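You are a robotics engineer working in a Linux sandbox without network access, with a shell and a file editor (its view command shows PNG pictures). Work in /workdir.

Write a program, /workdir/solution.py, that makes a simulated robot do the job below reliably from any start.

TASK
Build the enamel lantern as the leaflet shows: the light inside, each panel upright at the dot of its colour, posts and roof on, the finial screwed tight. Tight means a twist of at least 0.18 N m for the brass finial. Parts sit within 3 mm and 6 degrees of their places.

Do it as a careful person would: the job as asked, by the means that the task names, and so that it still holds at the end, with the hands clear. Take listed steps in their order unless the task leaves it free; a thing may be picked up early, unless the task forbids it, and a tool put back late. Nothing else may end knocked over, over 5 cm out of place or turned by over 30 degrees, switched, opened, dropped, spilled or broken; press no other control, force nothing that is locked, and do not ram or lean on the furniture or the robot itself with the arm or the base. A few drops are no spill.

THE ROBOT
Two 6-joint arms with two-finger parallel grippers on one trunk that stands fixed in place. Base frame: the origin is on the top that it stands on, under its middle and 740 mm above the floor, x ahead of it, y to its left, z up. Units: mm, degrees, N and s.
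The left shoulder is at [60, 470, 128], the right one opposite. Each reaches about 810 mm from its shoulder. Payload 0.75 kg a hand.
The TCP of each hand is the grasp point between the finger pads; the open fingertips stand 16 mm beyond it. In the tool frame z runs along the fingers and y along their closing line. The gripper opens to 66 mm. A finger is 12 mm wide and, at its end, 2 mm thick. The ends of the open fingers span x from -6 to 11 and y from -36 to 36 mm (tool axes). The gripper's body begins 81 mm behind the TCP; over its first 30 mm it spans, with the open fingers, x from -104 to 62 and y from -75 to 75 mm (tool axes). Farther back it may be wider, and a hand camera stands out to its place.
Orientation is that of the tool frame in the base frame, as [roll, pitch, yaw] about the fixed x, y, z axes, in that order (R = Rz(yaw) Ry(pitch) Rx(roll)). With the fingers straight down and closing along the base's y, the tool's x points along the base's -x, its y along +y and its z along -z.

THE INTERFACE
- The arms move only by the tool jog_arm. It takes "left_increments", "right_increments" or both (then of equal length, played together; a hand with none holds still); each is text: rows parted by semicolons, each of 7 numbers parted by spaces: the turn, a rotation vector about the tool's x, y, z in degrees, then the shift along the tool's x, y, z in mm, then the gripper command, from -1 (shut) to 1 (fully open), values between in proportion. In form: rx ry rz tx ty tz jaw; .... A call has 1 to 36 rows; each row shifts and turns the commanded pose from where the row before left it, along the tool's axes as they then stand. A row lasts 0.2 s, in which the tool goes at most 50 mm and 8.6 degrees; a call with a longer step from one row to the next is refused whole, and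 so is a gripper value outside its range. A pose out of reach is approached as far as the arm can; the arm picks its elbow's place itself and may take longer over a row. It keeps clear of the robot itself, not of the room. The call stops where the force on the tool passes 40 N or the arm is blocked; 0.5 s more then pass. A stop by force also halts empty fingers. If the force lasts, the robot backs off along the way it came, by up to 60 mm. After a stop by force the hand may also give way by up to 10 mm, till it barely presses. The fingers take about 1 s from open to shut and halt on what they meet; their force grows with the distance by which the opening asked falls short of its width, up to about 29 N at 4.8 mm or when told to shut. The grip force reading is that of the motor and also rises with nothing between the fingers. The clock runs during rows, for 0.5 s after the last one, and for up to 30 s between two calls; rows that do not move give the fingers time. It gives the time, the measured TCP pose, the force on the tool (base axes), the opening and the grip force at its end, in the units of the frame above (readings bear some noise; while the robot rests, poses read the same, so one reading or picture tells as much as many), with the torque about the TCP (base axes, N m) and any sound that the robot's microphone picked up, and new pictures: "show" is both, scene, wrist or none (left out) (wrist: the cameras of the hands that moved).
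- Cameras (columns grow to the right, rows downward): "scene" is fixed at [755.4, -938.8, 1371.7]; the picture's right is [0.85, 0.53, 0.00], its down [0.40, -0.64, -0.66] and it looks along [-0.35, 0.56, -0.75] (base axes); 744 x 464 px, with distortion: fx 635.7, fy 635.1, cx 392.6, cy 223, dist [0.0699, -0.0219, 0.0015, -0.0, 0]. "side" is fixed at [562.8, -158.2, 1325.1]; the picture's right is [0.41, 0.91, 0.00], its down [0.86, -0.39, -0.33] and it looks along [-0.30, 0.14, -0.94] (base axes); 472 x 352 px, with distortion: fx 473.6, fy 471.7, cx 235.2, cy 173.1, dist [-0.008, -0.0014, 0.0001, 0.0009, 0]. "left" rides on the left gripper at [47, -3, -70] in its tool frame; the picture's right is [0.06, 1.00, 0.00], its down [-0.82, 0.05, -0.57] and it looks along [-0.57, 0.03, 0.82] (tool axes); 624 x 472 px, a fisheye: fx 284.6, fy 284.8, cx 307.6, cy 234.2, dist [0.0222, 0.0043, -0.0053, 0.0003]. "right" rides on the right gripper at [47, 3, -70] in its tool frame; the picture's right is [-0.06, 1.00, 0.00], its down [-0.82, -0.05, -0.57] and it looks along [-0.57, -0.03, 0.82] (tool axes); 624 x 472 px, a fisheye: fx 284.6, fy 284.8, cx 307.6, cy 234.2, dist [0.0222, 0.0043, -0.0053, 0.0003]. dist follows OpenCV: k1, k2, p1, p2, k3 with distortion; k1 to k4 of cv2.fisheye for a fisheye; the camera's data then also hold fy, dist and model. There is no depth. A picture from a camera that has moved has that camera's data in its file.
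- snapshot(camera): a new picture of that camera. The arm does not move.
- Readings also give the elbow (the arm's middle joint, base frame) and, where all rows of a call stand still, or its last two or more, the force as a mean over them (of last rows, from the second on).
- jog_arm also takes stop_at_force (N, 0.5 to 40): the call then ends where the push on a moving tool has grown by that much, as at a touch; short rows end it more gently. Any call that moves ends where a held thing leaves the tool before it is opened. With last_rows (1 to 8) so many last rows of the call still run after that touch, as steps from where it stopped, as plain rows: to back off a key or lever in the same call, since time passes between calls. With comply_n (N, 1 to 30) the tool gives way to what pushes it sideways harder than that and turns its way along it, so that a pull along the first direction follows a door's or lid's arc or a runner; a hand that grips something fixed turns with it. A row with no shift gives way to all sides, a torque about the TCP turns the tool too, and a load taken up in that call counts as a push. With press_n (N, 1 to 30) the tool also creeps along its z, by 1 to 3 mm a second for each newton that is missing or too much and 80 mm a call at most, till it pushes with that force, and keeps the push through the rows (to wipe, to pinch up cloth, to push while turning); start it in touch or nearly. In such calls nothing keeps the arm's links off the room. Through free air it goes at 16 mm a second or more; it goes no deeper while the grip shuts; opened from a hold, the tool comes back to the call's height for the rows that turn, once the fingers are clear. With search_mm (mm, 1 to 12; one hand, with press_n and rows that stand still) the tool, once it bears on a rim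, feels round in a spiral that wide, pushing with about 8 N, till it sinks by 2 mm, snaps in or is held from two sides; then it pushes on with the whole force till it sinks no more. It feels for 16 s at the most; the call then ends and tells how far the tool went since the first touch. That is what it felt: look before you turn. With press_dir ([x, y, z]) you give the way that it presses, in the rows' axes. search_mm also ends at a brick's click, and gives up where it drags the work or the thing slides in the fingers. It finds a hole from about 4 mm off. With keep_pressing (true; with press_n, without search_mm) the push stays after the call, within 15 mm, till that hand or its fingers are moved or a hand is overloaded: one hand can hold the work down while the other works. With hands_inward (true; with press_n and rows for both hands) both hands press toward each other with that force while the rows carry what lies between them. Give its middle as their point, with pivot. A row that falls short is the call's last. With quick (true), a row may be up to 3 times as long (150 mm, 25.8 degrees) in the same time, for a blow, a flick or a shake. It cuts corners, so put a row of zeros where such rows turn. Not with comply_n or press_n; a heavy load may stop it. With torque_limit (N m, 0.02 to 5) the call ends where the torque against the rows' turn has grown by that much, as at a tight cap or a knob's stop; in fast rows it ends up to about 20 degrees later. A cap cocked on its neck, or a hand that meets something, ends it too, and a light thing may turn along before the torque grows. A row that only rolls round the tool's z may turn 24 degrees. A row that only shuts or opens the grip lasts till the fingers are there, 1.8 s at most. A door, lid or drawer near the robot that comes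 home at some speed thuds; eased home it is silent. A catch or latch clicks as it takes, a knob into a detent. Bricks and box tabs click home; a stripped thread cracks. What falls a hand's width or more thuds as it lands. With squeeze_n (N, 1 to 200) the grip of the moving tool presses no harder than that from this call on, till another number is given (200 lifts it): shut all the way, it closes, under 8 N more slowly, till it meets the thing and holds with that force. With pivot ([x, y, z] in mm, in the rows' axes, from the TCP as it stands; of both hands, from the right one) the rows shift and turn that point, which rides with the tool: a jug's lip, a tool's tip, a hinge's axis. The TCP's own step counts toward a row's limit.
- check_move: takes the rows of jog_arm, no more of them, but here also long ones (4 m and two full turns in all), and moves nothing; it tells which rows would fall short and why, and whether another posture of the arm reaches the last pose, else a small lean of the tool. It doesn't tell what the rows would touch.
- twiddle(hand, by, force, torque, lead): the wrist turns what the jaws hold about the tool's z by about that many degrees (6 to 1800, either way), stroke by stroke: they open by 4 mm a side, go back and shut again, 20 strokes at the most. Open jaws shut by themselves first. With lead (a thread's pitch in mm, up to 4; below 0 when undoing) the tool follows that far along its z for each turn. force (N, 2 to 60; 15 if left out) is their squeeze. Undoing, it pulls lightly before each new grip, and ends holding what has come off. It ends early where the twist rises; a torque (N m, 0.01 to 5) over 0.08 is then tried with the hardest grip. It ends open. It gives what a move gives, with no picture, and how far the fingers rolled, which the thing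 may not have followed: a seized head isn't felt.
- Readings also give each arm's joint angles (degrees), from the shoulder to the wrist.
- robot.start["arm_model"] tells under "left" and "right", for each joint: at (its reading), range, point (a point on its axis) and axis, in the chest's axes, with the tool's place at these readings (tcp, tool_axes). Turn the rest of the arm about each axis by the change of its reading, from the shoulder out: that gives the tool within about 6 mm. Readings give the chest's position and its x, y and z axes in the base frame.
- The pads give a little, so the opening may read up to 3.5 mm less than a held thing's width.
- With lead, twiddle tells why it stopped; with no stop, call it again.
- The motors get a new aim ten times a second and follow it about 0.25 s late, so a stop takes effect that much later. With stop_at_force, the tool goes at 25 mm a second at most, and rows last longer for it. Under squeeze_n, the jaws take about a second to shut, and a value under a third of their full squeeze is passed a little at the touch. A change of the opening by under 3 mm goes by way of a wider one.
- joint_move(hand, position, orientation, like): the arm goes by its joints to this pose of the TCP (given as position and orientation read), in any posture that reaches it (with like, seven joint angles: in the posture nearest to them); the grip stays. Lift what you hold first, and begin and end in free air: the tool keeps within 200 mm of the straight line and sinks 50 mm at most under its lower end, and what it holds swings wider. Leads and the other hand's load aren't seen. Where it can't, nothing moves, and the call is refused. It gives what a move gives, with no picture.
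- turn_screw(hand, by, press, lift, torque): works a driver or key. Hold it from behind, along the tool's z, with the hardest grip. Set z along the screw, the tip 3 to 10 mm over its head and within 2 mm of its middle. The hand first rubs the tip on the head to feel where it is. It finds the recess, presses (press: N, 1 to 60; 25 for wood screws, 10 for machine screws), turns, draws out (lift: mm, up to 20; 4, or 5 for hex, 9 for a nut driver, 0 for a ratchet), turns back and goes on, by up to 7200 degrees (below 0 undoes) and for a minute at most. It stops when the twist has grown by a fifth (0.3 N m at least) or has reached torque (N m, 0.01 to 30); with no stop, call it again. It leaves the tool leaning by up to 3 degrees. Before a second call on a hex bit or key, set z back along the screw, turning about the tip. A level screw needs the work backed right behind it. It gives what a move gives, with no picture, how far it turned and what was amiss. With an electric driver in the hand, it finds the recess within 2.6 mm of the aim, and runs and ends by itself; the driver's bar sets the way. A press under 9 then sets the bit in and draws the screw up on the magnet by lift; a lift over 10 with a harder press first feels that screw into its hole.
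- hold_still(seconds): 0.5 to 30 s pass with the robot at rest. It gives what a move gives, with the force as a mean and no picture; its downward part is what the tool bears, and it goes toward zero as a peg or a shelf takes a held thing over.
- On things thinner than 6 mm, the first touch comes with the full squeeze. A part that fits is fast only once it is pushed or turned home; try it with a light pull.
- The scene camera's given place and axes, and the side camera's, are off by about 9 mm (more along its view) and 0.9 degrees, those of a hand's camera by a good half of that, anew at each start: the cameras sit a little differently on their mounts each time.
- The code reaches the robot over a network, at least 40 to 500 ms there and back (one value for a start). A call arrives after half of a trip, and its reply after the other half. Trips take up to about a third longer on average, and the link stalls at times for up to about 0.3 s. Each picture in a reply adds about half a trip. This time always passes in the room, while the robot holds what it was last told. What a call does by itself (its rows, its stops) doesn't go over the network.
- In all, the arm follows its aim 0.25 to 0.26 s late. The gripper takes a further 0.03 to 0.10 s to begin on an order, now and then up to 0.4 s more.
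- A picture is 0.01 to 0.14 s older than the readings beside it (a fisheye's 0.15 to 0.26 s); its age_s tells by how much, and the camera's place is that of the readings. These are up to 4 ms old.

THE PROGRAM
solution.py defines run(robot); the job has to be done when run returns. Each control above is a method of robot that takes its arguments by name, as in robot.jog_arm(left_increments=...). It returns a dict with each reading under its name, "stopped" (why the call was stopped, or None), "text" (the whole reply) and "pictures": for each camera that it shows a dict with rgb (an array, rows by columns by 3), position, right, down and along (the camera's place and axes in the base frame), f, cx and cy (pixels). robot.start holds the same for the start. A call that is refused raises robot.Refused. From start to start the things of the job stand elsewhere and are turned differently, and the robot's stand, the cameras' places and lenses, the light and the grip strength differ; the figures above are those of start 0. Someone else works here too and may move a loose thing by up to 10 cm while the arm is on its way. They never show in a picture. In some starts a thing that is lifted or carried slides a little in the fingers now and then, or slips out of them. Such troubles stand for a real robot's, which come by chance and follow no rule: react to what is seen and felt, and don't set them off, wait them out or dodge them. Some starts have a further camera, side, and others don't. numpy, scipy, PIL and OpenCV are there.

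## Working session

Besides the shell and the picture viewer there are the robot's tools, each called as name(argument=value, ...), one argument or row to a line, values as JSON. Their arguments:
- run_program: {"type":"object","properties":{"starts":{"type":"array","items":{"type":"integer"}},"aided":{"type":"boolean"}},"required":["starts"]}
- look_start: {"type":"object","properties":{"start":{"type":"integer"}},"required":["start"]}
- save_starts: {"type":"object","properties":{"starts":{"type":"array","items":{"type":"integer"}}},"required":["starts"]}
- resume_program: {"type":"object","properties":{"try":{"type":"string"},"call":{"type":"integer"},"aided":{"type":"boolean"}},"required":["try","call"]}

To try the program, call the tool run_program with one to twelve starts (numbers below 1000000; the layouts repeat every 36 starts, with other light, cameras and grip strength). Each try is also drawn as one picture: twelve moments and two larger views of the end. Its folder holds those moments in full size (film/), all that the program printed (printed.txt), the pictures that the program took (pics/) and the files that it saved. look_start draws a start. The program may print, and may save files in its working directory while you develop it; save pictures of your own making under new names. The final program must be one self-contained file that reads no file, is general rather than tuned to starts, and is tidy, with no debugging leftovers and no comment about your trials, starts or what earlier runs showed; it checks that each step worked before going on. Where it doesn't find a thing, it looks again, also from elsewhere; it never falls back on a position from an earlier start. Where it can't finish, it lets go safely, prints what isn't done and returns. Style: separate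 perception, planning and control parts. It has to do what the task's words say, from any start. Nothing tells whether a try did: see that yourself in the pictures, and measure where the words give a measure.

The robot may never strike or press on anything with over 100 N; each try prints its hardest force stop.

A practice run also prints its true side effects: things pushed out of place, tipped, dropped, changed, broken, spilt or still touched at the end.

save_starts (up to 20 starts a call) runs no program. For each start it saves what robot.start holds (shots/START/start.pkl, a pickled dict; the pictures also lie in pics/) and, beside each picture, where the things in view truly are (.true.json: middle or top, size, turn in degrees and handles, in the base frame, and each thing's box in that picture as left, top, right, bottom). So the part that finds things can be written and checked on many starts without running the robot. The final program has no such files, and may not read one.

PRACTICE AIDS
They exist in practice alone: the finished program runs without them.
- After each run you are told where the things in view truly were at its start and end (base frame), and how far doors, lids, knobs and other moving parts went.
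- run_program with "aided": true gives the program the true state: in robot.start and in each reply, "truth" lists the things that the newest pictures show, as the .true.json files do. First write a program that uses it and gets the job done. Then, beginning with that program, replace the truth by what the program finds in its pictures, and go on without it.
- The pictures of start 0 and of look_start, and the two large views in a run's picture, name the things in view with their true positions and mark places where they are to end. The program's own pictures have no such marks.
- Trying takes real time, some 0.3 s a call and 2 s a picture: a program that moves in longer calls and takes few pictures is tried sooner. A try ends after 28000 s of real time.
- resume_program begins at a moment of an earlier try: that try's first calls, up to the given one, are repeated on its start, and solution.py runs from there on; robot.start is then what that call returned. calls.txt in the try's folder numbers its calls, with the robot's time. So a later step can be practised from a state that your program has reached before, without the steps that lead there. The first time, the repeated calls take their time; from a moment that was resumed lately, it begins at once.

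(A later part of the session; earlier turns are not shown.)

```bash
cd /workdir; ls runs/042_start145 | head -30; cat dev/hooks.py; cat dev/w.sh; cat runs/042_start145/log.txt | cut -c1-200 | head -220
```

```text
cal.pkl
calls.txt
film
film.png
log.txt
m
moves.txt
pics
printed.txt
replies.txt
solution.py
v
# ---------------- development hooks
import pickle as _pk, time as _tm, traceback as _tb, sys as _sys, os as _os
cv2.setNumThreads(1)
np.set_printoptions(precision=2, suppress=True, linewidth=220)
_S = dict(n=0, calls=0, t=0, truth=None, t0=_tm.time(), job=None)
def log(*a):
    with open('log.txt', 'a') as f: print(f"[{_S['calls']} t{_S['t']:.0f} v{_S['n']-1}]", *[round(float(x),2) if isinstance(x,(float,np.floating)) else x for x in a], file=f)
def note(kind, view, *sp):
    _pk.dump([(s.name, p) for s, p in zip(sp[::2], sp[1::2])], open(f'v/{view.n}.note', 'wb'))
def _leans(T):
    T = T['things'] if isinstance(T, dict) else T
    b = [t for t in T if 'base' in t['name']]
    if b: _S['b'] = np.array(b[0]['centre'])
    if 'b' not in _S: return
    L = _S.setdefault('L', {}); ch = False
    for t in T:
        d = np.array(t['centre']) - _S['b']
        if 'panel' in t['name'] and norm(d[:2]) < 70 and t['centre'][2] < 76.5:
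            k = int(bearing(d) % 360 // 10 * 10); k = min(list(L) + [k], key=lambda j: abs(wrapped(j - k)) - 25 * (j in L)); x = round(norm(d[:2]) - 57.15)
            if abs(L.get(k, 99) - x) > 1: L[k] = x; ch = True
    if ch: log('LEANS', L)
_play = Hand.play
def _p(self, path, heed=1.0, **k):
    a, sl = self.aim, self.slack
    r = _play(self, path, heed, **k)
    with open('moves.txt', 'a') as f: print(_S['calls'], self.arm.sign, heed, len(path), self.opening, *np.r_[a, path[-1], self.joints, sl, self.slack].round(3), file=f)
    return r
Hand.play = _p
class _Spy:
    def __init__(s, r): s._r = r; s.start = r.start; s.Refused = r.Refused
    def __getstate__(s): return {}
    def __getattr__(s, k):
        if k.startswith('_'): raise AttributeError(k)
        f = getattr(s._r, k)
        def g(**kw):
            t0 = _tm.time(); r = f(**kw); _S['calls'] += 1; _S['t'] = r.get('t', _S['t'])
            if r.get('truth'): _S['truth'] = r['truth']; _leans(r['truth'])
            with open('replies.txt', 'a') as o: print(_S['calls'], k, round(_tm.time() - t0, 1), {a: b for a, b in kw.items() if 'incr' not in a}, r['text'].replace('\n', ' | '), file=o)
            if r.get('stopped'): log('STOPPED', r['stopped'])
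            return r
        return g
_view = Hand.view
def _v(self):
    v = _view(self); v.n = _S['n']; _S['n'] += 1
    _os.makedirs('v', exist_ok=True)
    a = self.arm
    _pk.dump(dict(side=self.side, joints=self.joints, opening=self.opening, pic=self.reply['pictures'][self.side], truth=self.reply.get('truth'),
                  cal=(a.offsets, a.shift, a.mount), t=_S['t']), open(f'v/{v.n}.pkl', 'wb'))
    return v
Hand.view = _v
_cal = Surveyor.calibrate
def _c(s):
    _cal(s)
    _pk.dump({k: (h.arm.offsets, h.arm.shift, h.arm.mount) for k, h in s.hands.items()} | {'base': s.world.base_pose}, open('cal.pkl', 'wb'))
Surveyor.calibrate = _c
_PARTS = {p.name: p for p in (LIGHT, FINIAL, POST, ROOF, *PANELS.values())}
def mark(job):
    w = job.world
    st = dict(hands={k: (h.arm.offsets, h.arm.shift, h.arm.mount, h.aim, h.slack, h.asked_opening) for k, h in job.hands.items()},
              base=w.base_pose, dots=w.dots, clutter=[tuple(s) for s in w.clutter],
              things=[dict(vars(t), part=t.part.name) for t in w.things], calls=_S['calls'],
              busy=job.surveyor.hand.side, spots=w.spots, loads={k: (w.things.index(f.thing), f.held) for k, f in job.hands.items() if f.thing},
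              job=(job.twist, job.checked, job.mishaps, job.fitter.spin), steps=[(p.name, s) for p, s in job.steps])
    _os.makedirs('m', exist_ok=True); _pk.dump(st, open(f"m/{_S['calls']}.pkl", 'wb')); log('MARK')
def restore(job, st):
    w = job.world
    for k, h in job.hands.items(): h.arm.offsets, h.arm.shift, h.arm.mount, h.aim, h.slack, h.asked_opening = st['hands'][k]
    w.base_pose, w.dots, w.clutter = st['base'], st['dots'], [Solid(*s) for s in st['clutter']]
    w.anchor = shifted(levelled(w.base_pose), -w.base_pose[2, 3] * Z)
    w.things = [Thing(**{k: v for k, v in dict(t, part=_PARTS[(t.get('colour', '') + ' ' + t['part']).strip()]).items() if k != 'colour'}) for t in st['things']]
    for k, (i, held) in st['loads'].items(): job.hands[k].thing, job.hands[k].held = w.things[i], held
    _S['calls'] = st['calls']; job.surveyor.hand = job.hands[st.get('busy') or 'right']; w.spots = st.get('spots', np.load('/workdir/dev/spots.npy'))
    _pk.dump({k: (h.arm.offsets, h.arm.shift, h.arm.mount) for k, h in job.hands.items()} | {'base': w.base_pose}, open('cal.pkl', 'wb'))
    job.steps = [(_PARTS[n], s) for n, s in st['steps']] if 'steps' in st else leaflet_steps(w, job.arms)
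    if 'job' in st: job.twist, job.checked, job.mishaps, job.fitter.spin = st['job']
RESUME = None
def resumed(job): job.build(); log('twist', job.twist); job.clear_away()
_run = run
def run(robot):
    try:
        if RESUME:
            r, c = RESUME.split(':')
            robot = _Spy(robot); s0 = _pk.load(open('/workdir/shots/0/start.pkl', 'rb'))
            real = robot.start; robot.start = s0
            job = Job(robot); robot.start = real
            for h in job.hands.values(): h.read(real)
            restore(job, _pk.load(open(f'/workdir/runs/{r}/m/{c}.pkl', 'rb')))
            resumed(job)
        else: _run(_Spy(robot))
    except Trouble as e: log('TROUBLE', e)
    except Exception: log('EXC', _tb.format_exc()[-700:])
    log('END real', round(_tm.time() - _S['t0']), 'cpu', round(_tm.process_time()))
#!/bin/bash
# w.sh run from to [exclude-regex]
awk -v a=$2 -v b=$3 'match($0,/^\[[0-9]+/){n=substr($0,2,RLENGTH-1)+0} n>=a&&n<=b' /workdir/runs/$1/log.txt | grep -vE "${4:-^$}" | sed -E 's/ t[0-9]+ / /; s/array//g; s/  +/ /g; s/\[ /[/g; s/; the commanded.*//' | cut -c1-${5:-150}
[44 t0 v1] MARK
[46 t186 v2] pick yellow panel 0.7 0.91 [-0.14  0.82  0.36 -1.22  0.34 -0.38]
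[47 t191 v2]   at grasp [ 0.14 -0.21  0.27 -0.09 -0.01 -1.4 ]
[49 t195 v3]   held 45.3 0.81 0.9 [ 41.12   0.47 111.19] [ 0.3  -0.01  0.32]
[50 t201 v3] DROP yellow panel [ 154.45 -103.56    0.02]
[52 t204 v3] MISHAP dropped
[52 t204 v3] MARK
[55 t216 v5] find lantern [-0.31 -0.15 -0.22  0.2  -0.62 -0.46]
[58 t227 v8] inspect yellow panel True [126.6  -39.92   3.41] [-0.49  0.87 -0.01]
[60 t238 v9] pick yellow panel 0.69 0.8 [ 0.18  0.91  0.29 -2.61  1.82  0.22]
[61 t242 v9]   at grasp [-0.25  0.03  0.29 -0.33  0.22 -0.29]
[63 t247 v10]   held 45.3 0.77 0.79 [ 42.53  -0.39 110.49] [ 0.19 -0.8  -0.27]
[63 t247 v10]  insert yellow panel right [71.72 31.43 64.04 -7.73 64.95 22.21] 20.87
[64 t256 v11]   held 45.3 0.54 0.94 [ 43.37  -0.22 110.09] [-0.1  -0.34  0.07]
[64 t256 v11]   base 0.75 162.12 252 [-0.17  0.08  0.15  0.6  -0.35  0.53]
[64 t256 v11]    seen [-3.64  0.52 28.22]
[65 t262 v12]   held 45.3 0.43 0.94 [ 43.26   0.01 110.32] [-0.07  0.12 -0.17]
[65 t262 v12]   base 0.78 156.77 251 [ 0.1  -0.05  0.02 -0.07  0.18  0.02]
[65 t262 v12]    seen [ 2.11  0.76 13.93]
[66 t269 v13]   held 45.3 0.42 0.92 [ 43.15  -0.17 110.14] [0.03 0.11 0.2 ]
[66 t269 v13]   base 0.78 161.68 255 [-0.07  0.07 -0.    0.14 -0.27 -0.05]
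[66 t269 v13]    seen [-0.28 -0.11 15.28]
[67 t272 v13]    tried [-0.09  0.16  3.38] [0.6, 1.7, 2.6]
[68 t274 v14]   held 45.3 0.4 0.97 [ 42.61  -0.02 110.38] [-0.06  0.28 -0.03]
[68 t274 v14]   base 0.77 167.73 268 [ 0.12 -0.1   0.02  0.01  0.18 -0.08]
[68 t274 v14]    seen [0.58 1.26 1.87]
[68 t274 v14]    home [0.58 1.26 1.87] [0.3, -0.1, 1.0] -0.01
[69 t276 v14] LEANS {50: 6}
[70 t278 v15]   base 0.76 162.23 256 [-0.05  0.07 -0.02  0.08  0.07  0.26]
[70 t278 v15]   RELEASED 0.56 0.89 [-0.14 -6.64  0.15 -0.89 -0.95 -1.59]
[70 t278 v15] MARK
[72 t288 v16] pick blue panel 0.78 0.83 [-0.1  -0.73 -1.29  2.02  0.73 -0.18]
[73 t293 v16]   at grasp [ 0.04 -0.    0.   -0.74  0.35  0.06]
[75 t297 v17]   held 45.2 0.77 0.85 [ 24.24  -0.41 111.49] [-0.18  0.29  0.14]
[76 t306 v17] DROP blue panel [ -11.31 -107.62    0.14]
[78 t309 v17] MISHAP dropped
[78 t309 v17] MARK
[81 t323 v19] find lantern [-0.08  0.25 -0.06 -0.61  1.08  0.46]
[84 t337 v22] inspect blue panel True [ -0.28 -81.18  31.56] [0.04 0.87 0.49]
[86 t346 v23] pick blue panel 0.81 0.85 [-0.25 -0.42 -0.22  1.18 -0.17  0.01]
[87 t351 v23]   at grasp [-0.26  0.08  0.03  0.56 -0.56 -0.76]
[89 t356 v24]   held 45.1 0.8 0.9 [ 40.3    0.02 110.59] [0.06 0.01 0.32]
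[89 t356 v24]  insert blue panel right [ 70.36  32.79  61.45  13.99  71.12 -44.31] 20.23
[90 t364 v25]   held 45.1 0.44 0.9 [ 40.68  -0.14 110.68] [-0.07  0.1  -0.22]
[90 t364 v25]   base 0.71 128.43 212 [ 0.34 -0.05 -0.06  0.65 -0.74 -0.72]
[90 t364 v25]    seen [-2.48 -4.25 30.92]
[91 t370 v26]   held 45.1 0.39 0.84 [ 40.85   0.29 110.58] [0.2  0.11 0.03]
[91 t370 v26]   base 0.7 112.51 190 [ 0.13 -0.16 -0.19 -0.12  0.1   0.75]
[91 t370 v26]    seen [ 3.38  4.23 16.62]
[92 t377 v27]   held 45.1 0.19 0.82 [ 41.02   0.28 110.17] [0.01 0.03 0.33]
[92 t377 v27]   base 0.74 138.88 223 [ 0.17  0.08  0.   -0.08 -0.19 -0.15]
[92 t377 v27]    seen [-0.61 -1.47 12.07]
[93 t384 v28]   held 45.1 0.21 0.84 [ 41.03   0.31 110.18] [ 0.01 -0.11 -0.01]
[93 t384 v28]   base 0.73 138.83 222 [-0.06 -0.07  0.1   0.05  0.3  -0.04]
[93 t384 v28]    seen [-1.03 -0.22 13.26]
[94 t387 v28]    tried [0.92 0.69 5.05] [1.1, 1.3, 2.1]
[95 t388 v29]   held 45.1 0.32 0.85 [ 40.43   0.49 110.62] [ 0.08 -0.28 -0.21]
[95 t388 v29]   base 0.74 136.25 222 [ 0.29 -0.07  0.   -0.06 -0.01 -0.4 ]
[95 t388 v29]    seen [1.35 0.8  0.23]
[95 t388 v29]    home [1.35 0.8  0.23] [-1.4, -2.0, -0.5] 0.21
[96 t391 v29] LEANS {50: 6, 110: -1}
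[97 t394 v30]   base 0.73 130.63 215 [-0.55  0.22  0.12  0.24  0.06  0.23]
[97 t394 v30]   RELEASED 0.22 0.61 [-0.19 -0.22 -0.04  1.12 -0.36 -1.95]
[97 t394 v30] MARK
[99 t402 v31] pick teal panel 0.76 0.8 [-0.07 -0.53 -0.3   1.48 -0.27 -0.66]
[100 t407 v31]   at grasp [-0.1   0.06  0.03 -0.18  0.63 -0.64]
[102 t412 v32]   held 45.2 0.79 0.75 [  5.32  -0.12 113.7 ] [-0.01  0.74 -0.66]
[103 t416 v32] DROP teal panel [ 197.04 -121.      0.12]
[105 t419 v32] MISHAP dropped
[105 t419 v32] MARK
[108 t432 v34] find lantern [ 0.08 -0.1   0.02 -1.06  0.47 -1.42]
[111 t444 v37] inspect teal panel True [ 183.68 -150.6    20.19] [-0.08 -0.98  0.21]
[113 t451 v38] pick teal panel 0.73 0.81 [ 0.02  0.05  0.32  0.35  0.7  -0.33]
[114 t456 v38]   at grasp [-0.05  0.13 -0.06  0.07  0.8  -0.25]
[116 t460 v39]   held 45.2 0.78 0.8 [  5.08   0.22 112.81] [ 0.17  0.63 -0.26]
[116 t460 v39]  insert teal panel right [64.85 38.82 49.81 -0.25 91.33 72.84] 0.43
[117 t465 v40]   held 45.2 0.46 0.73 [  4.83   0.15 112.74] [-0.03 -0.21  0.07]
[117 t465 v40]   base 0.82 239.41 320 [-0.35  0.23  0.01 -0.29 -1.26  0.18]
[117 t465 v40]    seen [-2.56  2.86 31.45]
[118 t472 v41]   held 45.2 0.49 0.69 [  4.96   0.11 112.77] [-0.03  0.08 -0.02]
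[118 t472 v41]   base 0.71 190.66 299 [-0.03  0.53 -0.01  0.12 -0.2   0.18]
[118 t472 v41]    seen [-0.45  0.85 15.16]
[119 t474 v41]    tried [-0.27  1.39  8.38] [2.2, 4.8, 0.8]
[121 t482 v42]   held 45.2 0.5 0.75 [  4.89   0.16 112.9 ] [ 0.06  0.01 -0.14]
[121 t482 v42]   base 0.79 199.34 286 [-0.03 -0.35  0.13 -0.21 -0.06 -0.05]
[121 t482 v42]    seen [ 1.79 -0.12 15.33]
[122 t489 v43]   held 45.2 0.46 0.74 [  4.75   0.18 113.01] [ 0.01 -0.09 -0.1 ]
[122 t489 v43]   base 0.82 202.39 294 [-0.05  0.33 -0.09 -0.13  0.15  0.16]
[122 t489 v43]    seen [-1.06  0.32 13.95]
[123 t492 v43]    tried [0.36 0.5  5.26] [7.1, 12.4, 1.9]
[124 t493 v44]   held 45.2 0.5 0.7 [  4.72   0.16 112.98] [-0.03 -0.01  0.03]
[124 t493 v44]   base 0.78 169.99 250 [ 0.3  -0.53  0.08  0.09  0.07  0.09]
[124 t493 v44]    seen [ 0.28 -0.67  1.29]
[124 t493 v44]    home [ 0.28 -0.67  1.29] [-5.5, -9.9, -3.1] -0.13
[125 t496 v44] LEANS {50: 6, 110: -1, 350: 0}
[126 t499 v45]   base 0.82 217.58 296 [-0.24  0.02 -0.02  0.32 -0.19 -0.16]
[126 t499 v45]   RELEASED 0.52 0.73 [ 0.07 -0.34  0.31  0.95  0.32 -1.22]
[126 t499 v45] MARK
[128 t509 v46] pick teal panel 0.58 0.86 [-0.29  0.23  0.03 -0.4  -0.36 -0.29]
[129 t514 v46]   at grasp [ 0.16 -0.24  0.03 -0.14 -0.52 -1.09]
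[131 t518 v47]   held 45.3 0.45 0.78 [-12.81  -0.24  22.75] [ 0.74 -0.69 -0.69]
[131 t518 v47] staging right [ 270. -210.    0.] 70.0
[133 t527 v48]   held 45.3 0.45 0.69 [-12.94  -0.29  22.98] [ 0.06  0.12 -0.2 ]
[135 t534 v48]   set down 10.0 [ 271.26 -208.86    8.41]
[140 t547 v49] pick teal panel 0.07 -0.05 [-0.21 -0.62 -0.28 -1.31  0.23 -0.35]
[140 t547 v49] MISHAP the teal panel is not where it was
[140 t547 v49] MARK
[143 t558 v51] find lantern [ 0.17 -0.26 -0.13  0.78  0.64  0.2 ]
[146 t570 v54] inspect teal panel True [ 294.97 -206.55   22.66] [0.98 0.05 0.17]
[148 t578 v55] pick teal panel 0.75 0.94 [-0.09 -0.07  0.59  1.42 -1.16 -3.12]
[149 t582 v55]   at grasp [-0.1  -0.04 -0.15  0.03  0.5   0.03]
[151 t587 v56]   held 45.3 0.75 0.93 [ 57.55  -0.23 102.13] [-0.11  0.06 -0.32]
[151 t587 v56] staging right [ 270. -210.    0.] 30.0
[153 t596 v57]   held 45.3 0.79 0.92 [ 57.64  -0.17 102.37] [ 0.06 -0.02 -0.25]
[155 t602 v57]   set down 10.0 [ 274.5  -209.86    9.23]
[160 t614 v58] pick teal panel 0.06 -0.03 [ 0.07 -0.52  0.48 -4.9   1.95  0.01]
[160 t614 v58] MISHAP the teal panel is not where it was
[160 t614 v58] MARK
[163 t625 v60] find lantern [ 0.   -0.1   0.05  0.06 -0.26  0.02]
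[166 t637 v63] inspect teal panel True [ 340.16 -252.19    7.35] [ 0.97  0.1  -0.21]
[168 t645 v64] pick teal panel 0.68 0.97 [ 0.15 -0.04  0.73  3.57 -1.49 -2.75]
[169 t650 v64]   at grasp [ 0.05  0.03  0.09  0.27 -0.59 -0.27]
[171 t654 v65]   held 45.4 0.64 1.04 [90.59  1.3  72.03] [0.72 1.63 0.09]
[171 t654 v65] staging right [ 270. -240.    0.] 55.0
[173 t664 v66]   held 45.4 0.78 1.02 [90.91  1.34 71.94] [ 0.04  0.11 -0.22]
[175 t670 v66]   set down 10.0 [ 272.83 -239.3     9.76]
[180 t684 v67] pick teal panel 0.77 0.79 [-0.13  0.04  0.32 -3.79 -0.62 -1.52]
[181 t689 v67]   at grasp [-0.17  0.04  0.22  0.01  0.39 -1.34]
[183 t693 v68]   held 45.2 0.8 0.83 [  4.34  -0.43 114.3 ] [-0.18  0.12  0.04]
[184 t696 v68] DROP teal panel [ 225.37 -112.83   -0.1 ]
[186 t699 v68] MISHAP dropped
[186 t699 v68] MARK
[189 t709 v70] find lantern [ 0.01 -0.02 -0.11 -0.03  0.24 -0.05]
[192 t721 v73] inspect teal panel True [278.54 -82.76   2.74] [0.73 0.69 0.  ]
[192 t721 v73] MISHAP the teal panel cannot be brought to its place from where it is
[192 t721 v73] MARK
[194 t733 v75] find lantern [ 0.04  0.14  0.03 -0.64 -0.1   0.02]
[194 t733 v75] MISHAP the teal panel cannot be brought to its place from where it is
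[194 t733 v75] TROUBLE the teal panel cannot be brought to its place from where it is
[194 t733 v75] END real 535 cpu 51
```

```bash
cd /workdir; python3 build.py dev; wc -l solution.py; cat build.py; cp -r src dev/src_5
```

```text
2551 lines
2677 solution.py
import glob,sys,re
src=''.join(open(f).read() for f in sorted(glob.glob('/workdir/src/*.py'))).rstrip()+'\n'
clean=''.join(l for l in src.splitlines(True) if not re.match(r'\s*(log|note|mark)\(',l))
open('/workdir/dev/sol.py','w').write(clean)
compile(clean,'sol.py','exec')
if len(sys.argv)>1:
    if sys.argv[1]=='final': src=clean
    else:
        src+='\n\n'+open('/workdir/dev/hooks.py').read()
        for a in sys.argv[1:]:
            if '=' in a: src+='\n'+a+'\n'
            elif a!='dev': src+='\n\n'+open(f'/workdir/dev/{a}.py').read()
    open('/workdir/solution.py','w').write(src)
    compile(src,'solution.py','exec')
print(clean.count('\n'),'lines')
```

run_program(
  starts=[156,157,158,159,160,161,162,163,164,165,166,167],
  aided=false,
)

```text
start 156: the program ran to its end; ended at 1478 s after 367 calls; force stops 0; side effects: none; picture: runs/043_start156/film.png
truly, at the start (base frame, mm): lantern base middle [265.0, 9.0, 94.0], turned 135.0 degrees; blue crane panel middle [201.0, -270.0, 67.0], turned 90.0 degrees; teal pine panel middle [127.0, -180.0, 67.0], turned 90.0 degrees; yellow blossom panel middle [51.0, -270.0, 67.0], turned 90.0 degrees; blue crane panel middle [52.0, -180.0, 67.0], turned 90.0 degrees; teal pine panel middle [202.0, -180.0, 67.0], turned 90.0 degrees; yellow blossom panel middle [126.0, -270.0, 67.0], turned 90.0 degrees; red lantern post middle [95.0, 195.0, 63.0], turned 90.0 degrees; red lantern post middle [95.0, 255.0, 63.0],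 turned 90.0 degrees; red lantern post middle [95.0, 315.0, 63.0], turned 90.0 degrees; red lantern post middle [40.0, 195.0, 63.0], turned 90.0 degrees; red lantern post middle [40.0, 255.0, 63.0], turned 90.0 degrees; red lantern post middle [40.0, 315.0, 63.0], turned 90.0 degrees; cream ring light middle [262.0, -373.0, 19.0], turned -132.0 degrees; green lantern roof middle [235.0, 260.0, 34.0], turned -155.0 degrees; brass finial middle [263.0, -170.0, 30.0], turned -31.0 degrees
truly, at the end (base frame, mm): lantern base middle [265.0, 9.0, 94.0], turned 135.0 degrees; blue crane panel middle [320.0, -6.0, 75.0], turned 74.0 degrees; teal pine panel middle [224.0, -32.0, 75.0], turned 135.0 degrees; yellow blossom panel middle [279.0, -47.0, 75.0], turned -165.0 degrees; blue crane panel middle [209.0, 23.0, 75.0], turned -105.0 degrees; teal pine panel middle [306.0, 48.0, 75.0], turned 135.0 degrees; yellow blossom panel middle [250.0, 64.0, 75.0], turned -166.0 degrees; red lantern post middle [311.0, -39.0, 83.0], turned 0.0 degrees; red lantern post middle [247.0, -55.0, 83.0], turned -120.0 degrees; red lantern post middle [201.0, -8.0, 82.0], turned -119.0 degrees; red lantern post middle [329.0, 25.0, 83.0], turned -163.0 degrees; red lantern post middle [283.0, 72.0, 83.0], turned -90.0 degrees; red lantern post middle [219.0, 55.0, 83.0], turned -180.0 degrees; cream ring light middle [265.0, 9.0, 37.0], turned 165.0 degrees; green lantern roof middle [266.0, 9.0, 151.0], turned 14.0 degrees; brass finial middle [265.0, 9.0, 194.0], turned 8.0 degrees
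Trying again: the teal panel does not lie in the hand as it should.
The lantern is built; its finial took a twist of 0.30 N m.

start 157: the program ran to its end; ended at 1300 s after 329 calls; force stops 0; side effects: none; picture: runs/043_start157/film.png
truly, at the start (base frame, mm): lantern base middle [241.0, -7.0, 94.0], turned 94.0 degrees; blue crane panel middle [216.0, -276.0, 67.0], turned 88.0 degrees; teal pine panel middle [144.0, -183.0, 67.0], turned 88.0 degrees; yellow blossom panel middle [66.0, -271.0, 67.0], turned 88.0 degrees; blue crane panel middle [69.0, -181.0, 67.0], turned 88.0 degrees; teal pine panel middle [219.0, -186.0, 67.0], turned 88.0 degrees; yellow blossom panel middle [141.0, -273.0, 67.0], turned 88.0 degrees; red lantern post middle [95.0, 195.0, 63.0], turned 90.0 degrees; red lantern post middle [95.0, 255.0, 63.0], turned 90.0 degrees; red lantern post middle [95.0, 315.0, 63.0], turned 90.0 degrees; red lantern post middle [40.0, 195.0, 63.0], turned 90.0 degrees; red lantern post middle [40.0, 255.0, 63.0], turned 90.0 degrees; red lantern post middle [40.0, 315.0, 63.0], turned 90.0 degrees; cream ring light middle [267.0, -318.0, 29.0], turned 3.0 degrees; green lantern roof middle [220.0, 255.0, 34.0], turned 90.0 degrees; brass finial middle [260.0, -155.0, 30.0], turned -144.0 degrees
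truly, at the end (base frame, mm): lantern base middle [241.0, -7.0, 94.0], turned 94.0 degrees; blue crane panel middle [210.0, 41.0, 75.0], turned -146.0 degrees; teal pine panel middle [184.0, -10.0, 75.0], turned -87.0 degrees; yellow blossom panel middle [216.0, -59.0, 75.0], turned -26.0 degrees; blue crane panel middle [273.0, -55.0, 75.0], turned 33.0 degrees; teal pine panel middle [299.0, -3.0, 75.0], turned 94.0 degrees; yellow blossom panel middle [267.0, 44.0, 75.0], turned 154.0 degrees; red lantern post middle [245.0, -73.0, 82.0], turned 62.0 degrees; red lantern post middle [187.0, -43.0, 83.0], turned 18.0 degrees; red lantern post middle [182.0, 23.0, 82.0], turned 169.0 degrees; red lantern post middle [300.0, -36.0, 83.0], turned 167.0 degrees; red lantern post middle [296.0, 30.0, 83.0], turned -101.0 degrees; red lantern post middle [237.0, 59.0, 82.0], turned -59.0 degrees; cream ring light middle [241.0, -7.0, 37.0], turned -37.0 degrees; green lantern roof middle [242.0, -8.0, 151.0], turned -146.0 degrees; brass finial middle [241.0, -7.0, 194.0], turned -66.0 degrees
The lantern is built; its finial took a twist of 0.34 N m.

start 158: the program ran to its end; ended at 1406 s after 374 calls; force stops 0; side effects: none; picture: runs/043_start158/film.png
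truly, at the start (base frame, mm): lantern base middle [262.0, -8.0, 94.0], turned -50.0 degrees; blue crane panel middle [200.0, -280.0, 67.0], turned 90.0 degrees; teal pine panel middle [125.0, -190.0, 67.0], turned 90.0 degrees; yellow blossom panel middle [50.0, -280.0, 67.0], turned 90.0 degrees; blue crane panel middle [50.0, -190.0, 67.0], turned 90.0 degrees; teal pine panel middle [200.0, -190.0, 67.0], turned 90.0 degrees; yellow blossom panel middle [125.0, -280.0, 67.0], turned 90.0 degrees; red lantern post middle [95.0, 195.0, 63.0], turned 90.0 degrees; red lantern post middle [95.0, 255.0, 63.0], turned 90.0 degrees; red lantern post middle [95.0, 315.0, 63.0], turned 90.0 degrees; red lantern post middle [40.0, 195.0, 63.0], turned 90.0 degrees; red lantern post middle [40.0, 255.0, 63.0], turned 90.0 degrees; red lantern post middle [40.0, 315.0, 63.0], turned 90.0 degrees; cream ring light middle [333.0, -273.0, 19.0], turned 101.0 degrees; green lantern roof middle [220.0, 255.0, 34.0], turned 90.0 degrees; brass finial middle [307.0, -205.0, 30.0], turned -98.0 degrees
truly, at the end (base frame, mm): lantern base middle [262.0, -8.0, 94.0], turned -50.0 degrees; blue crane panel middle [316.0, -27.0, 75.0], turned 70.0 degrees; teal pine panel middle [306.0, 28.0, 75.0], turned -50.0 degrees; yellow blossom panel middle [271.0, -64.0, 75.0], turned 10.0 degrees; blue crane panel middle [208.0, 11.0, 75.0], turned -109.0 degrees; teal pine panel middle [218.0, -45.0, 75.0], turned 130.0 degrees; yellow blossom panel middle [251.0, 48.0, 75.0], turned -170.0 degrees; red lantern post middle [327.0, 3.0, 83.0], turned 145.0 degrees; red lantern post middle [240.0, -70.0, 83.0], turned -139.0 degrees; red lantern post middle [197.0, -19.0, 82.0],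 turned -143.0 degrees; red lantern post middle [304.0, -58.0, 83.0], turned 140.0 degrees; red lantern post middle [285.0, 54.0, 83.0], turned -95.0 degrees; red lantern post middle [220.0, 42.0, 83.0], turned 175.0 degrees; green lantern roof middle [262.0, -8.0, 151.0], turned -50.0 degrees; brass finial middle [262.0, -8.0, 194.0], turned -121.0 degrees; post peg board middle [160.0, 255.0, 13.0], turned 90.0 degrees
Trying again: the right arm stopped in row 8 (right hand): the held thing left the tool; the commanded pose is now the measured one.
Trying again: the roof is not where it was.
The lantern is built; its finial took a twist of 0.34 N m.

start 159: the program ran to its end; ended at 1397 s after 364 calls; force stops 0; side effects: none; picture: runs/043_start159/film.png
truly, at the start (base frame, mm): lantern base middle [222.0, 0.0, 94.0], turned 109.0 degrees; blue crane panel middle [200.0, -280.0, 67.0], turned 90.0 degrees; teal pine panel middle [125.0, -190.0, 67.0], turned 90.0 degrees; yellow blossom panel middle [50.0, -280.0, 67.0], turned 90.0 degrees; blue crane panel middle [50.0, -190.0, 67.0], turned 90.0 degrees; teal pine panel middle [200.0, -190.0, 67.0], turned 90.0 degrees; yellow blossom panel middle [125.0, -280.0, 67.0], turned 90.0 degrees; red lantern post middle [95.0, 195.0, 63.0], turned 90.0 degrees; red lantern post middle [95.0, 255.0, 63.0], turned 90.0 degrees; red lantern post middle [95.0, 315.0, 63.0], turned 90.0 degrees; red lantern post middle [40.0, 195.0, 63.0], turned 90.0 degrees; red lantern post middle [40.0, 255.0, 63.0], turned 90.0 degrees; red lantern post middle [40.0, 315.0, 63.0], turned 90.0 degrees; cream ring light middle [303.0, -351.0, 19.0], turned 165.0 degrees; green lantern roof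 middle [257.0, 245.0, 34.0], turned 23.0 degrees; brass finial middle [346.0, -173.0, 20.0], turned 179.0 degrees
truly, at the end (base frame, mm): lantern base middle [224.0, -4.0, 94.0], turned 105.0 degrees; blue crane panel middle [183.0, 36.0, 75.0], turned -135.0 degrees; teal pine panel middle [169.0, -19.0, 75.0], turned 106.0 degrees; yellow blossom panel middle [209.0, -59.0, 75.0], turned -15.0 degrees; blue crane panel middle [264.0, -44.0, 75.0], turned 45.0 degrees; teal pine panel middle [279.0, 11.0, 75.0], turned 105.0 degrees; yellow blossom panel middle [238.0, 52.0, 75.0], turned 166.0 degrees; red lantern post middle [288.0, -20.0, 82.0], turned -14.0 degrees; red lantern post middle [178.0, -50.0, 82.0], turned 30.0 degrees; red lantern post middle [160.0, 13.0, 83.0], turned -180.0 degrees; red lantern post middle [241.0, -67.0, 83.0], turned -89.0 degrees; red lantern post middle [270.0, 44.0, 82.0], turned -90.0 degrees; red lantern post middle [207.0, 60.0, 82.0], turned -120.0 degrees; cream ring light middle [223.0, -4.0, 37.0], turned 88.0 degrees; green lantern roof middle [223.0, -3.0, 151.0], turned 165.0 degrees; brass finial middle [224.0, -4.0, 194.0], turned 178.0 degrees
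The lantern is built; its finial took a twist of 0.35 N m.

start 160: the program ran to its end; ended at 1400 s after 358 calls; force stops 0; side effects: none; picture: runs/043_start160/film.png
truly, at the start (base frame, mm): lantern base middle [236.0, 10.0, 94.0], turned -26.0 degrees; blue crane panel middle [207.0, -269.0, 67.0], turned 89.0 degrees; teal pine panel middle [133.0, -178.0, 67.0], turned 89.0 degrees; yellow blossom panel middle [57.0, -267.0, 67.0], turned 89.0 degrees; blue crane panel middle [58.0, -177.0, 67.0], turned 89.0 degrees; teal pine panel middle [208.0, -179.0, 67.0], turned 89.0 degrees; yellow blossom panel middle [132.0, -268.0, 67.0], turned 89.0 degrees; red lantern post middle [95.0, 195.0, 63.0], turned 90.0 degrees; red lantern post middle [95.0, 255.0, 63.0], turned 90.0 degrees; red lantern post middle [95.0, 315.0, 63.0], turned 90.0 degrees; red lantern post middle [40.0, 195.0, 63.0], turned 90.0 degrees; red lantern post middle [40.0, 255.0, 63.0], turned 90.0 degrees; red lantern post middle [40.0, 315.0, 63.0], turned 90.0 degrees; cream ring light middle [256.0, -350.0, 19.0], turned 178.0 degrees; green lantern roof middle [220.0, 255.0, 34.0], turned 90.0 degrees; brass finial middle [259.0, -141.0, 30.0], turned -87.0 degrees
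truly, at the end (base frame, mm): lantern base middle [236.0, 10.0, 94.0], turned -26.0 degrees; blue crane panel middle [293.0, 13.0, 75.0], turned 94.0 degrees; teal pine panel middle [212.0, -42.0, 75.0], turned 154.0 degrees; yellow blossom panel middle [269.0, -38.0, 75.0], turned -146.0 degrees; blue crane panel middle [179.0, 5.0, 75.0], turned -86.0 degrees; teal pine panel middle [261.0, 61.0, 75.0], turned 154.0 degrees; yellow blossom panel middle [203.0, 57.0, 75.0], turned -146.0 degrees; red lantern post middle [295.0, -19.0, 83.0], turned -23.0 degrees; red lantern post middle [291.0, 47.0, 83.0], turned -15.0 degrees; red lantern post middle [177.0, 39.0, 82.0], turned -173.0 degrees; red lantern post middle [240.0, -56.0, 83.0], turned -114.0 degrees; red lantern post middle [181.0, -27.0, 83.0], turned -134.0 degrees; red lantern post middle [231.0, 76.0, 82.0], turned -132.0 degrees; cream ring light middle [236.0, 10.0, 37.0], turned -127.0 degrees; green lantern roof middle [236.0, 10.0, 151.0], turned -146.0 degrees; brass finial middle [236.0, 10.0, 194.0], turned -120.0 degrees
Trying again: the views of the base do not agree.
The lantern is built; its finial took a twist of 0.28 N m.

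start 161: the program ran to its end; ended at 1676 s after 400 calls; force stops 0; side effects: none; picture: runs/043_start161/film.png
truly, at the start (base frame, mm): lantern base middle [168.0, 2.0, 94.0], turned 97.0 degrees; blue crane panel middle [209.0, -275.0, 67.0], turned 87.0 degrees; teal pine panel middle [138.0, -182.0, 67.0], turned 87.0 degrees; yellow blossom panel middle [59.0, -268.0, 67.0], turned 87.0 degrees; blue crane panel middle [63.0, -178.0, 67.0], turned 87.0 degrees; teal pine panel middle [213.0, -186.0, 67.0], turned 87.0 degrees; yellow blossom panel middle [134.0, -272.0, 67.0], turned 87.0 degrees; red lantern post middle [95.0, 195.0, 63.0], turned 90.0 degrees; red lantern post middle [95.0, 255.0, 63.0], turned 90.0 degrees; red lantern post middle [95.0, 315.0, 63.0], turned 90.0 degrees; red lantern post middle [40.0, 195.0, 63.0], turned 90.0 degrees; red lantern post middle [40.0, 255.0, 63.0], turned 90.0 degrees; red lantern post middle [40.0, 315.0, 63.0], turned 90.0 degrees; cream ring light middle [298.0, -344.0, 24.0], turned -128.0 degrees; green lantern roof middle [232.0, 237.0, 34.0], turned -93.0 degrees; brass finial middle [310.0, -169.0, 30.0], turned 11.0 degrees
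truly, at the end (base frame, mm): lantern base middle [168.0, 3.0, 94.0], turned 96.0 degrees; blue crane panel middle [134.0, 48.0, 75.0], turned -143.0 degrees; teal pine panel middle [111.0, -3.0, 75.0], turned 96.0 degrees; yellow blossom panel middle [146.0, -50.0, 75.0], turned -24.0 degrees; blue crane panel middle [203.0, -43.0, 75.0], turned 36.0 degrees; teal pine panel middle [225.0, 10.0, 75.0], turned 96.0 degrees; yellow blossom panel middle [192.0, 54.0, 75.0], turned 156.0 degrees; red lantern post middle [229.0, -23.0, 83.0], turned -24.0 degrees; red lantern post middle [115.0, -37.0, 82.0], turned -124.0 degrees; red lantern post middle [108.0, 29.0, 83.0], turned -174.0 degrees; red lantern post middle [176.0, -63.0, 83.0], turned -114.0 degrees; red lantern post middle [221.0, 42.0, 83.0], turned -129.0 degrees; red lantern post middle [161.0, 68.0, 83.0], turned -129.0 degrees; green lantern roof middle [168.0, 2.0, 151.0], turned 36.0 degrees; brass finial middle [168.0, 3.0, 194.0], turned 9.0 degrees; post peg board middle [160.0, 255.0, 13.0], turned 90.0 degrees
The lantern is built; its finial took a twist of 0.28 N m.

start 162: the program ran to its end; ended at 1285 s after 318 calls; force stops 0; side effects: none; picture: runs/043_start162/film.png
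truly, at the start (base frame, mm): lantern base middle [171.0, -16.0, 94.0], turned 81.0 degrees; blue crane panel middle [200.0, -280.0, 67.0], turned 90.0 degrees; teal pine panel middle [125.0, -190.0, 67.0], turned 90.0 degrees; yellow blossom panel middle [50.0, -280.0, 67.0], turned 90.0 degrees; blue crane panel middle [50.0, -190.0, 67.0], turned 90.0 degrees; teal pine panel middle [200.0, -190.0, 67.0], turned 90.0 degrees; yellow blossom panel middle [125.0, -280.0, 67.0], turned 90.0 degrees; red lantern post middle [95.0, 195.0, 63.0], turned 90.0 degrees; red lantern post middle [95.0, 255.0, 63.0], turned 90.0 degrees; red lantern post middle [95.0, 315.0, 63.0], turned 90.0 degrees; red lantern post middle [40.0, 195.0, 63.0], turned 90.0 degrees; red lantern post middle [40.0, 255.0, 63.0], turned 90.0 degrees; red lantern post middle [40.0, 315.0, 63.0], turned 90.0 degrees; cream ring light middle [252.0, -301.0, 29.0], turned -107.0 degrees; green lantern roof middle [220.0, 255.0, 34.0], turned 90.0 degrees; brass finial middle [285.0, -212.0, 30.0], turned 14.0 degrees
truly, at the end (base frame, mm): lantern base middle [171.0, -16.0, 94.0], turned 81.0 degrees; blue crane panel middle [150.0, 37.0, 75.0], turned -159.0 degrees; teal pine panel middle [114.0, -8.0, 75.0], turned 81.0 degrees; yellow blossom panel middle [135.0, -60.0, 75.0], turned -38.0 degrees; blue crane panel middle [191.0, -69.0, 75.0], turned 21.0 degrees; teal pine panel middle [227.0, -25.0, 75.0], turned 81.0 degrees; yellow blossom panel middle [207.0, 28.0, 75.0], turned 141.0 degrees; red lantern post middle [161.0, -81.0, 82.0], turned 53.0 degrees; red lantern post middle [109.0, -40.0, 83.0], turned -9.0 degrees; red lantern post middle [119.0, 26.0, 82.0], turned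 156.0 degrees; red lantern post middle [222.0, -57.0, 83.0], turned 142.0 degrees; red lantern post middle [232.0, 8.0, 83.0], turned -143.0 degrees; red lantern post middle [181.0, 50.0, 82.0], turned -54.0 degrees; cream ring light middle [171.0, -15.0, 37.0], turned -139.0 degrees; green lantern roof middle [171.0, -17.0, 151.0], turned -159.0 degrees; brass finial middle [171.0, -16.0, 194.0], turned 22.0 degrees
The lantern is built; its finial took a twist of 0.35 N m.

start 163: the program ran to its end; ended at 2019 s after 510 calls; force stops 0; side effects: none; picture: runs/043_start163/film.png
truly, at the start (base frame, mm): lantern base middle [166.0, 27.0, 94.0], turned 96.0 degrees; blue crane panel middle [207.0, -267.0, 67.0], turned 87.0 degrees; teal pine panel middle [137.0, -173.0, 67.0], turned 87.0 degrees; yellow blossom panel middle [58.0, -259.0, 67.0], turned 87.0 degrees; blue crane panel middle [62.0, -169.0, 67.0], turned 87.0 degrees; teal pine panel middle [212.0, -177.0, 67.0], turned 87.0 degrees; yellow blossom panel middle [132.0, -263.0, 67.0], turned 87.0 degrees; red lantern post middle [95.0, 195.0, 63.0], turned 90.0 degrees; red lantern post middle [95.0, 255.0, 63.0], turned 90.0 degrees; red lantern post middle [95.0, 315.0, 63.0], turned 90.0 degrees; red lantern post middle [40.0, 195.0, 63.0], turned 90.0 degrees; red lantern post middle [40.0, 255.0, 63.0], turned 90.0 degrees; red lantern post middle [40.0, 315.0, 63.0], turned 90.0 degrees; cream ring light middle [247.0, -265.0, 29.0], turned 95.0 degrees; green lantern roof middle [220.0, 255.0, 34.0], turned 90.0 degrees; brass finial middle [297.0, -99.0, 14.0], turned -170.0 degrees
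truly, at the end (base frame, mm): lantern base middle [166.0, 27.0, 94.0], turned 95.0 degrees; blue crane panel middle [132.0, 73.0, 75.0], turned -145.0 degrees; teal pine panel middle [109.0, 21.0, 75.0], turned 95.0 degrees; yellow blossom panel middle [143.0, -26.0, 75.0], turned -25.0 degrees; blue crane panel middle [199.0, -20.0, 75.0], turned 35.0 degrees; teal pine panel middle [223.0, 33.0, 75.0], turned 95.0 degrees; yellow blossom panel middle [191.0, 78.0, 75.0], turned 155.0 degrees; red lantern post middle [172.0, -39.0, 83.0], turned 78.0 degrees; red lantern post middle [112.0, -12.0, 83.0], turned 4.0 degrees; red lantern post middle [106.0, 55.0, 83.0], turned 170.0 degrees; red lantern post middle [227.0, -1.0, 82.0], turned 140.0 degrees; red lantern post middle [220.0, 65.0, 83.0], turned -130.0 degrees; red lantern post middle [160.0, 93.0, 83.0], turned -130.0 degrees; cream ring light middle [166.0, 27.0, 37.0], turned 71.0 degrees; green lantern roof middle [166.0, 26.0, 151.0], turned 95.0 degrees; brass finial middle [166.0, 27.0, 194.0], turned 39.0 degrees
Trying again: the light does not go in.
Trying again: the light does not go in.
Trying again: the light does not go in.
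Trying again: the right arm stopped in row 10 (right hand): the held thing left the tool; the commanded pose is now the measured one.
Trying again: the finial is not in the fingers.
The lantern is built; its finial took a twist of 0.28 N m.

start 164: the program ran to its end; ended at 1371 s after 357 calls; force stops 0; side effects: none; picture: runs/043_start164/film.png
truly, at the start (base frame, mm): lantern base middle [228.0, -21.0, 94.0], turned 172.0 degrees; blue crane panel middle [201.0, -274.0, 67.0], turned 88.0 degrees; teal pine panel middle [129.0, -182.0, 67.0], turned 88.0 degrees; yellow blossom panel middle [51.0, -269.0, 67.0], turned 88.0 degrees; blue crane panel middle [54.0, -179.0, 67.0], turned 88.0 degrees; teal pine panel middle [204.0, -184.0, 67.0], turned 88.0 degrees; yellow blossom panel middle [126.0, -272.0, 67.0], turned 88.0 degrees; red lantern post middle [95.0, 195.0, 63.0], turned 90.0 degrees; red lantern post middle [95.0, 255.0, 63.0], turned 90.0 degrees; red lantern post middle [95.0, 315.0, 63.0], turned 90.0 degrees; red lantern post middle [40.0, 195.0, 63.0], turned 90.0 degrees; red lantern post middle [40.0, 255.0, 63.0], turned 90.0 degrees; red lantern post middle [40.0, 315.0, 63.0], turned 90.0 degrees; cream ring light middle [321.0, -340.0, 19.0], turned -38.0 degrees; green lantern roof middle [220.0, 255.0, 34.0], turned 90.0 degrees; brass finial middle [248.0, -149.0, 30.0], turned 162.0 degrees
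truly, at the end (base frame, mm): lantern base middle [229.0, -21.0, 94.0], turned 171.0 degrees; blue crane panel middle [282.0, -1.0, 75.0], turned 112.0 degrees; teal pine panel middle [221.0, -78.0, 75.0], turned 171.0 degrees; yellow blossom panel middle [273.0, -57.0, 75.0], turned 52.0 degrees; blue crane panel middle [176.0, -42.0, 75.0], turned -68.0 degrees; teal pine panel middle [236.0, 35.0, 75.0], turned 171.0 degrees; yellow blossom panel middle [184.0, 14.0, 75.0], turned -128.0 degrees; red lantern post middle [294.0, -30.0, 83.0], turned -7.0 degrees; red lantern post middle [187.0, -73.0, 83.0], turned 36.0 degrees; red lantern post middle [163.0, -11.0, 82.0], turned -173.0 degrees; red lantern post middle [253.0, -82.0, 83.0], turned 142.0 degrees; red lantern post middle [269.0, 31.0, 83.0], turned -87.0 degrees; red lantern post middle [204.0, 41.0, 83.0], turned -114.0 degrees; cream ring light middle [229.0, -21.0, 37.0], turned -94.0 degrees; green lantern roof middle [229.0, -22.0, 151.0], turned -69.0 degrees; brass finial middle [229.0, -21.0, 194.0], turned -114.0 degrees
The lantern is built; its finial took a twist of 0.28 N m.

start 165: the program ran to its end; ended at 1415 s after 363 calls; force stops 0; side effects: none; picture: runs/043_start165/film.png
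truly, at the start (base frame, mm): lantern base middle [161.0, -4.0, 94.0], turned 90.0 degrees; blue crane panel middle [217.0, -261.0, 67.0], turned 89.0 degrees; teal pine panel middle [143.0, -170.0, 67.0], turned 89.0 degrees; yellow blossom panel middle [67.0, -259.0, 67.0], turned 89.0 degrees; blue crane panel middle [68.0, -169.0, 67.0], turned 89.0 degrees; teal pine panel middle [218.0, -171.0, 67.0], turned 89.0 degrees; yellow blossom panel middle [142.0, -260.0, 67.0], turned 89.0 degrees; red lantern post middle [95.0, 195.0, 63.0], turned 90.0 degrees; red lantern post middle [95.0, 255.0, 63.0], turned 90.0 degrees; red lantern post middle [95.0, 315.0, 63.0], turned 90.0 degrees; red lantern post middle [40.0, 195.0, 63.0], turned 90.0 degrees; red lantern post middle [40.0, 255.0, 63.0], turned 90.0 degrees; red lantern post middle [40.0, 315.0, 63.0], turned 90.0 degrees; cream ring light middle [316.0, -327.0, 19.0], turned 104.0 degrees; green lantern roof middle [254.0, 271.0, 34.0], turned -91.0 degrees; brass finial middle [314.0, -132.0, 30.0], turned 156.0 degrees
truly, at the end (base frame, mm): lantern base middle [160.0, -4.0, 94.0], turned 90.0 degrees; blue crane panel middle [131.0, 45.0, 75.0], turned -150.0 degrees; teal pine panel middle [104.0, -5.0, 75.0], turned 90.0 degrees; yellow blossom panel middle [133.0, -54.0, 75.0], turned 150.0 degrees; blue crane panel middle [189.0, -53.0, 75.0], turned -150.0 degrees; teal pine panel middle [217.0, -5.0, 75.0], turned 90.0 degrees; yellow blossom panel middle [190.0, 45.0, 75.0], turned 150.0 degrees; red lantern post middle [160.0, -70.0, 82.0], turned 59.0 degrees; red lantern post middle [103.0, -37.0, 82.0], turned -150.0 degrees; red lantern post middle [104.0, 29.0, 82.0], turned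 165.0 degrees; red lantern post middle [217.0, -37.0, 83.0], turned 150.0 degrees; red lantern post middle [218.0, 29.0, 83.0], turned -136.0 degrees; red lantern post middle [160.0, 62.0, 83.0], turned -136.0 degrees; green lantern roof middle [160.0, -5.0, 151.0], turned 29.0 degrees; brass finial middle [160.0, -4.0, 194.0], turned 139.0 degrees; post peg board middle [160.0, 255.0, 13.0], turned 90.0 degrees
The lantern is built; its finial took a twist of 0.28 N m.

start 166: the program ran to its end; ended at 1455 s after 362 calls; force stops 0; side effects: none; picture: runs/043_start166/film.png
truly, at the start (base frame, mm): lantern base middle [247.0, 18.0, 94.0], turned -98.0 degrees; blue crane panel middle [200.0, -280.0, 67.0], turned 90.0 degrees; teal pine panel middle [125.0, -190.0, 67.0], turned 90.0 degrees; yellow blossom panel middle [50.0, -280.0, 67.0], turned 90.0 degrees; blue crane panel middle [50.0, -190.0, 67.0], turned 90.0 degrees; teal pine panel middle [200.0, -190.0, 67.0], turned 90.0 degrees; yellow blossom panel middle [125.0, -280.0, 67.0], turned 90.0 degrees; red lantern post middle [95.0, 195.0, 63.0], turned 90.0 degrees; red lantern post middle [95.0, 255.0, 63.0], turned 90.0 degrees; red lantern post middle [95.0, 315.0, 63.0], turned 90.0 degrees; red lantern post middle [40.0, 195.0, 63.0], turned 90.0 degrees; red lantern post middle [40.0, 255.0, 63.0], turned 90.0 degrees; red lantern post middle [40.0, 315.0, 63.0], turned 90.0 degrees; cream ring light middle [326.0, -276.0, 24.0], turned -76.0 degrees; green lantern roof middle [241.0, 280.0, 34.0], turned 17.0 degrees; brass finial middle [257.0, -124.0, 20.0], turned -111.0 degrees
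truly, at the end (base frame, mm): lantern base middle [247.0, 18.0, 94.0], turned -98.0 degrees; blue crane panel middle [226.0, 71.0, 75.0], turned -158.0 degrees; teal pine panel middle [191.0, 26.0, 75.0], turned -98.0 degrees; yellow blossom panel middle [212.0, -27.0, 75.0], turned -38.0 degrees; blue crane panel middle [268.0, -36.0, 75.0], turned 22.0 degrees; teal pine panel middle [304.0, 10.0, 75.0], turned 82.0 degrees; yellow blossom panel middle [283.0, 62.0, 75.0], turned 141.0 degrees; red lantern post middle [299.0, -23.0, 83.0], turned -21.0 degrees; red lantern post middle [309.0, 43.0, 83.0], turned 7.0 degrees; red lantern post middle [186.0, -6.0, 83.0], turned -143.0 degrees; red lantern post middle [238.0, -47.0, 83.0], turned -114.0 degrees; red lantern post middle [258.0, 83.0, 83.0], turned -84.0 degrees; red lantern post middle [196.0, 59.0, 83.0], turned 171.0 degrees; cream ring light middle [248.0, 19.0, 37.0], turned 171.0 degrees; green lantern roof middle [247.0, 19.0, 151.0], turned 82.0 degrees; brass finial middle [247.0, 18.0, 194.0], turned 21.0 degrees
The lantern is built; its finial took a twist of 0.27 N m.

start 167: the program ran to its end; ended at 1420 s after 332 calls; force stops 0; side effects: none; picture: runs/043_start167/film.png
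truly, at the start (base frame, mm): lantern base middle [230.0, -2.0, 94.0], turned 63.0 degrees; blue crane panel middle [200.0, -280.0, 67.0], turned 90.0 degrees; teal pine panel middle [125.0, -190.0, 67.0], turned 90.0 degrees; yellow blossom panel middle [50.0, -280.0, 67.0], turned 90.0 degrees; blue crane panel middle [50.0, -190.0, 67.0], turned 90.0 degrees; teal pine panel middle [200.0, -190.0, 67.0], turned 90.0 degrees; yellow blossom panel middle [125.0, -280.0, 67.0], turned 90.0 degrees; red lantern post middle [95.0, 195.0, 63.0], turned 90.0 degrees; red lantern post middle [95.0, 255.0, 63.0], turned 90.0 degrees; red lantern post middle [95.0, 315.0, 63.0], turned 90.0 degrees; red lantern post middle [40.0, 195.0, 63.0], turned 90.0 degrees; red lantern post middle [40.0, 255.0, 63.0], turned 90.0 degrees; red lantern post middle [40.0, 315.0, 63.0], turned 90.0 degrees; cream ring light middle [288.0, -343.0, 24.0], turned 96.0 degrees; green lantern roof middle [258.0, 293.0, 34.0], turned 157.0 degrees; brass finial middle [292.0, -201.0, 30.0], turned -133.0 degrees
truly, at the end (base frame, mm): lantern base middle [230.0, -2.0, 94.0], turned 63.0 degrees; blue crane panel middle [226.0, 55.0, 75.0], turned 4.0 degrees; teal pine panel middle [281.0, -27.0, 75.0], turned 63.0 degrees; yellow blossom panel middle [187.0, -29.0, 75.0], turned -57.0 degrees; blue crane panel middle [232.0, -53.0, 75.0], turned -177.0 degrees; teal pine panel middle [179.0, 24.0, 75.0], turned -116.0 degrees; yellow blossom panel middle [278.0, 29.0, 75.0], turned 123.0 degrees; red lantern post middle [266.0, -57.0, 83.0], turned -29.0 degrees; red lantern post middle [296.0, 2.0, 83.0], turned -11.0 degrees; red lantern post middle [95.0, 315.0, 63.0], turned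 90.0 degrees; red lantern post middle [200.0, -60.0, 83.0], turned 17.0 degrees; red lantern post middle [40.0, 255.0, 63.0], turned 90.0 degrees; red lantern post middle [40.0, 315.0, 63.0], turned 90.0 degrees; cream ring light middle [230.0, -2.0, 37.0], turned -21.0 degrees; green lantern roof middle [258.0, 293.0, 34.0], turned 157.0 degrees; brass finial middle [292.0, -201.0, 30.0], turned -133.0 degrees
Trying again: the lantern is not where it was.
Trying again: the lantern is not where it was.
Trying again: the lantern is not where it was.
Trying again: the post is not in the fingers.
The lantern is not finished: a post is nowhere to be seen.  Not done: fitting a post, fitting a post, fitting a post, fitting a post, fitting a roof, fitting a finial, tightening the finial.
```

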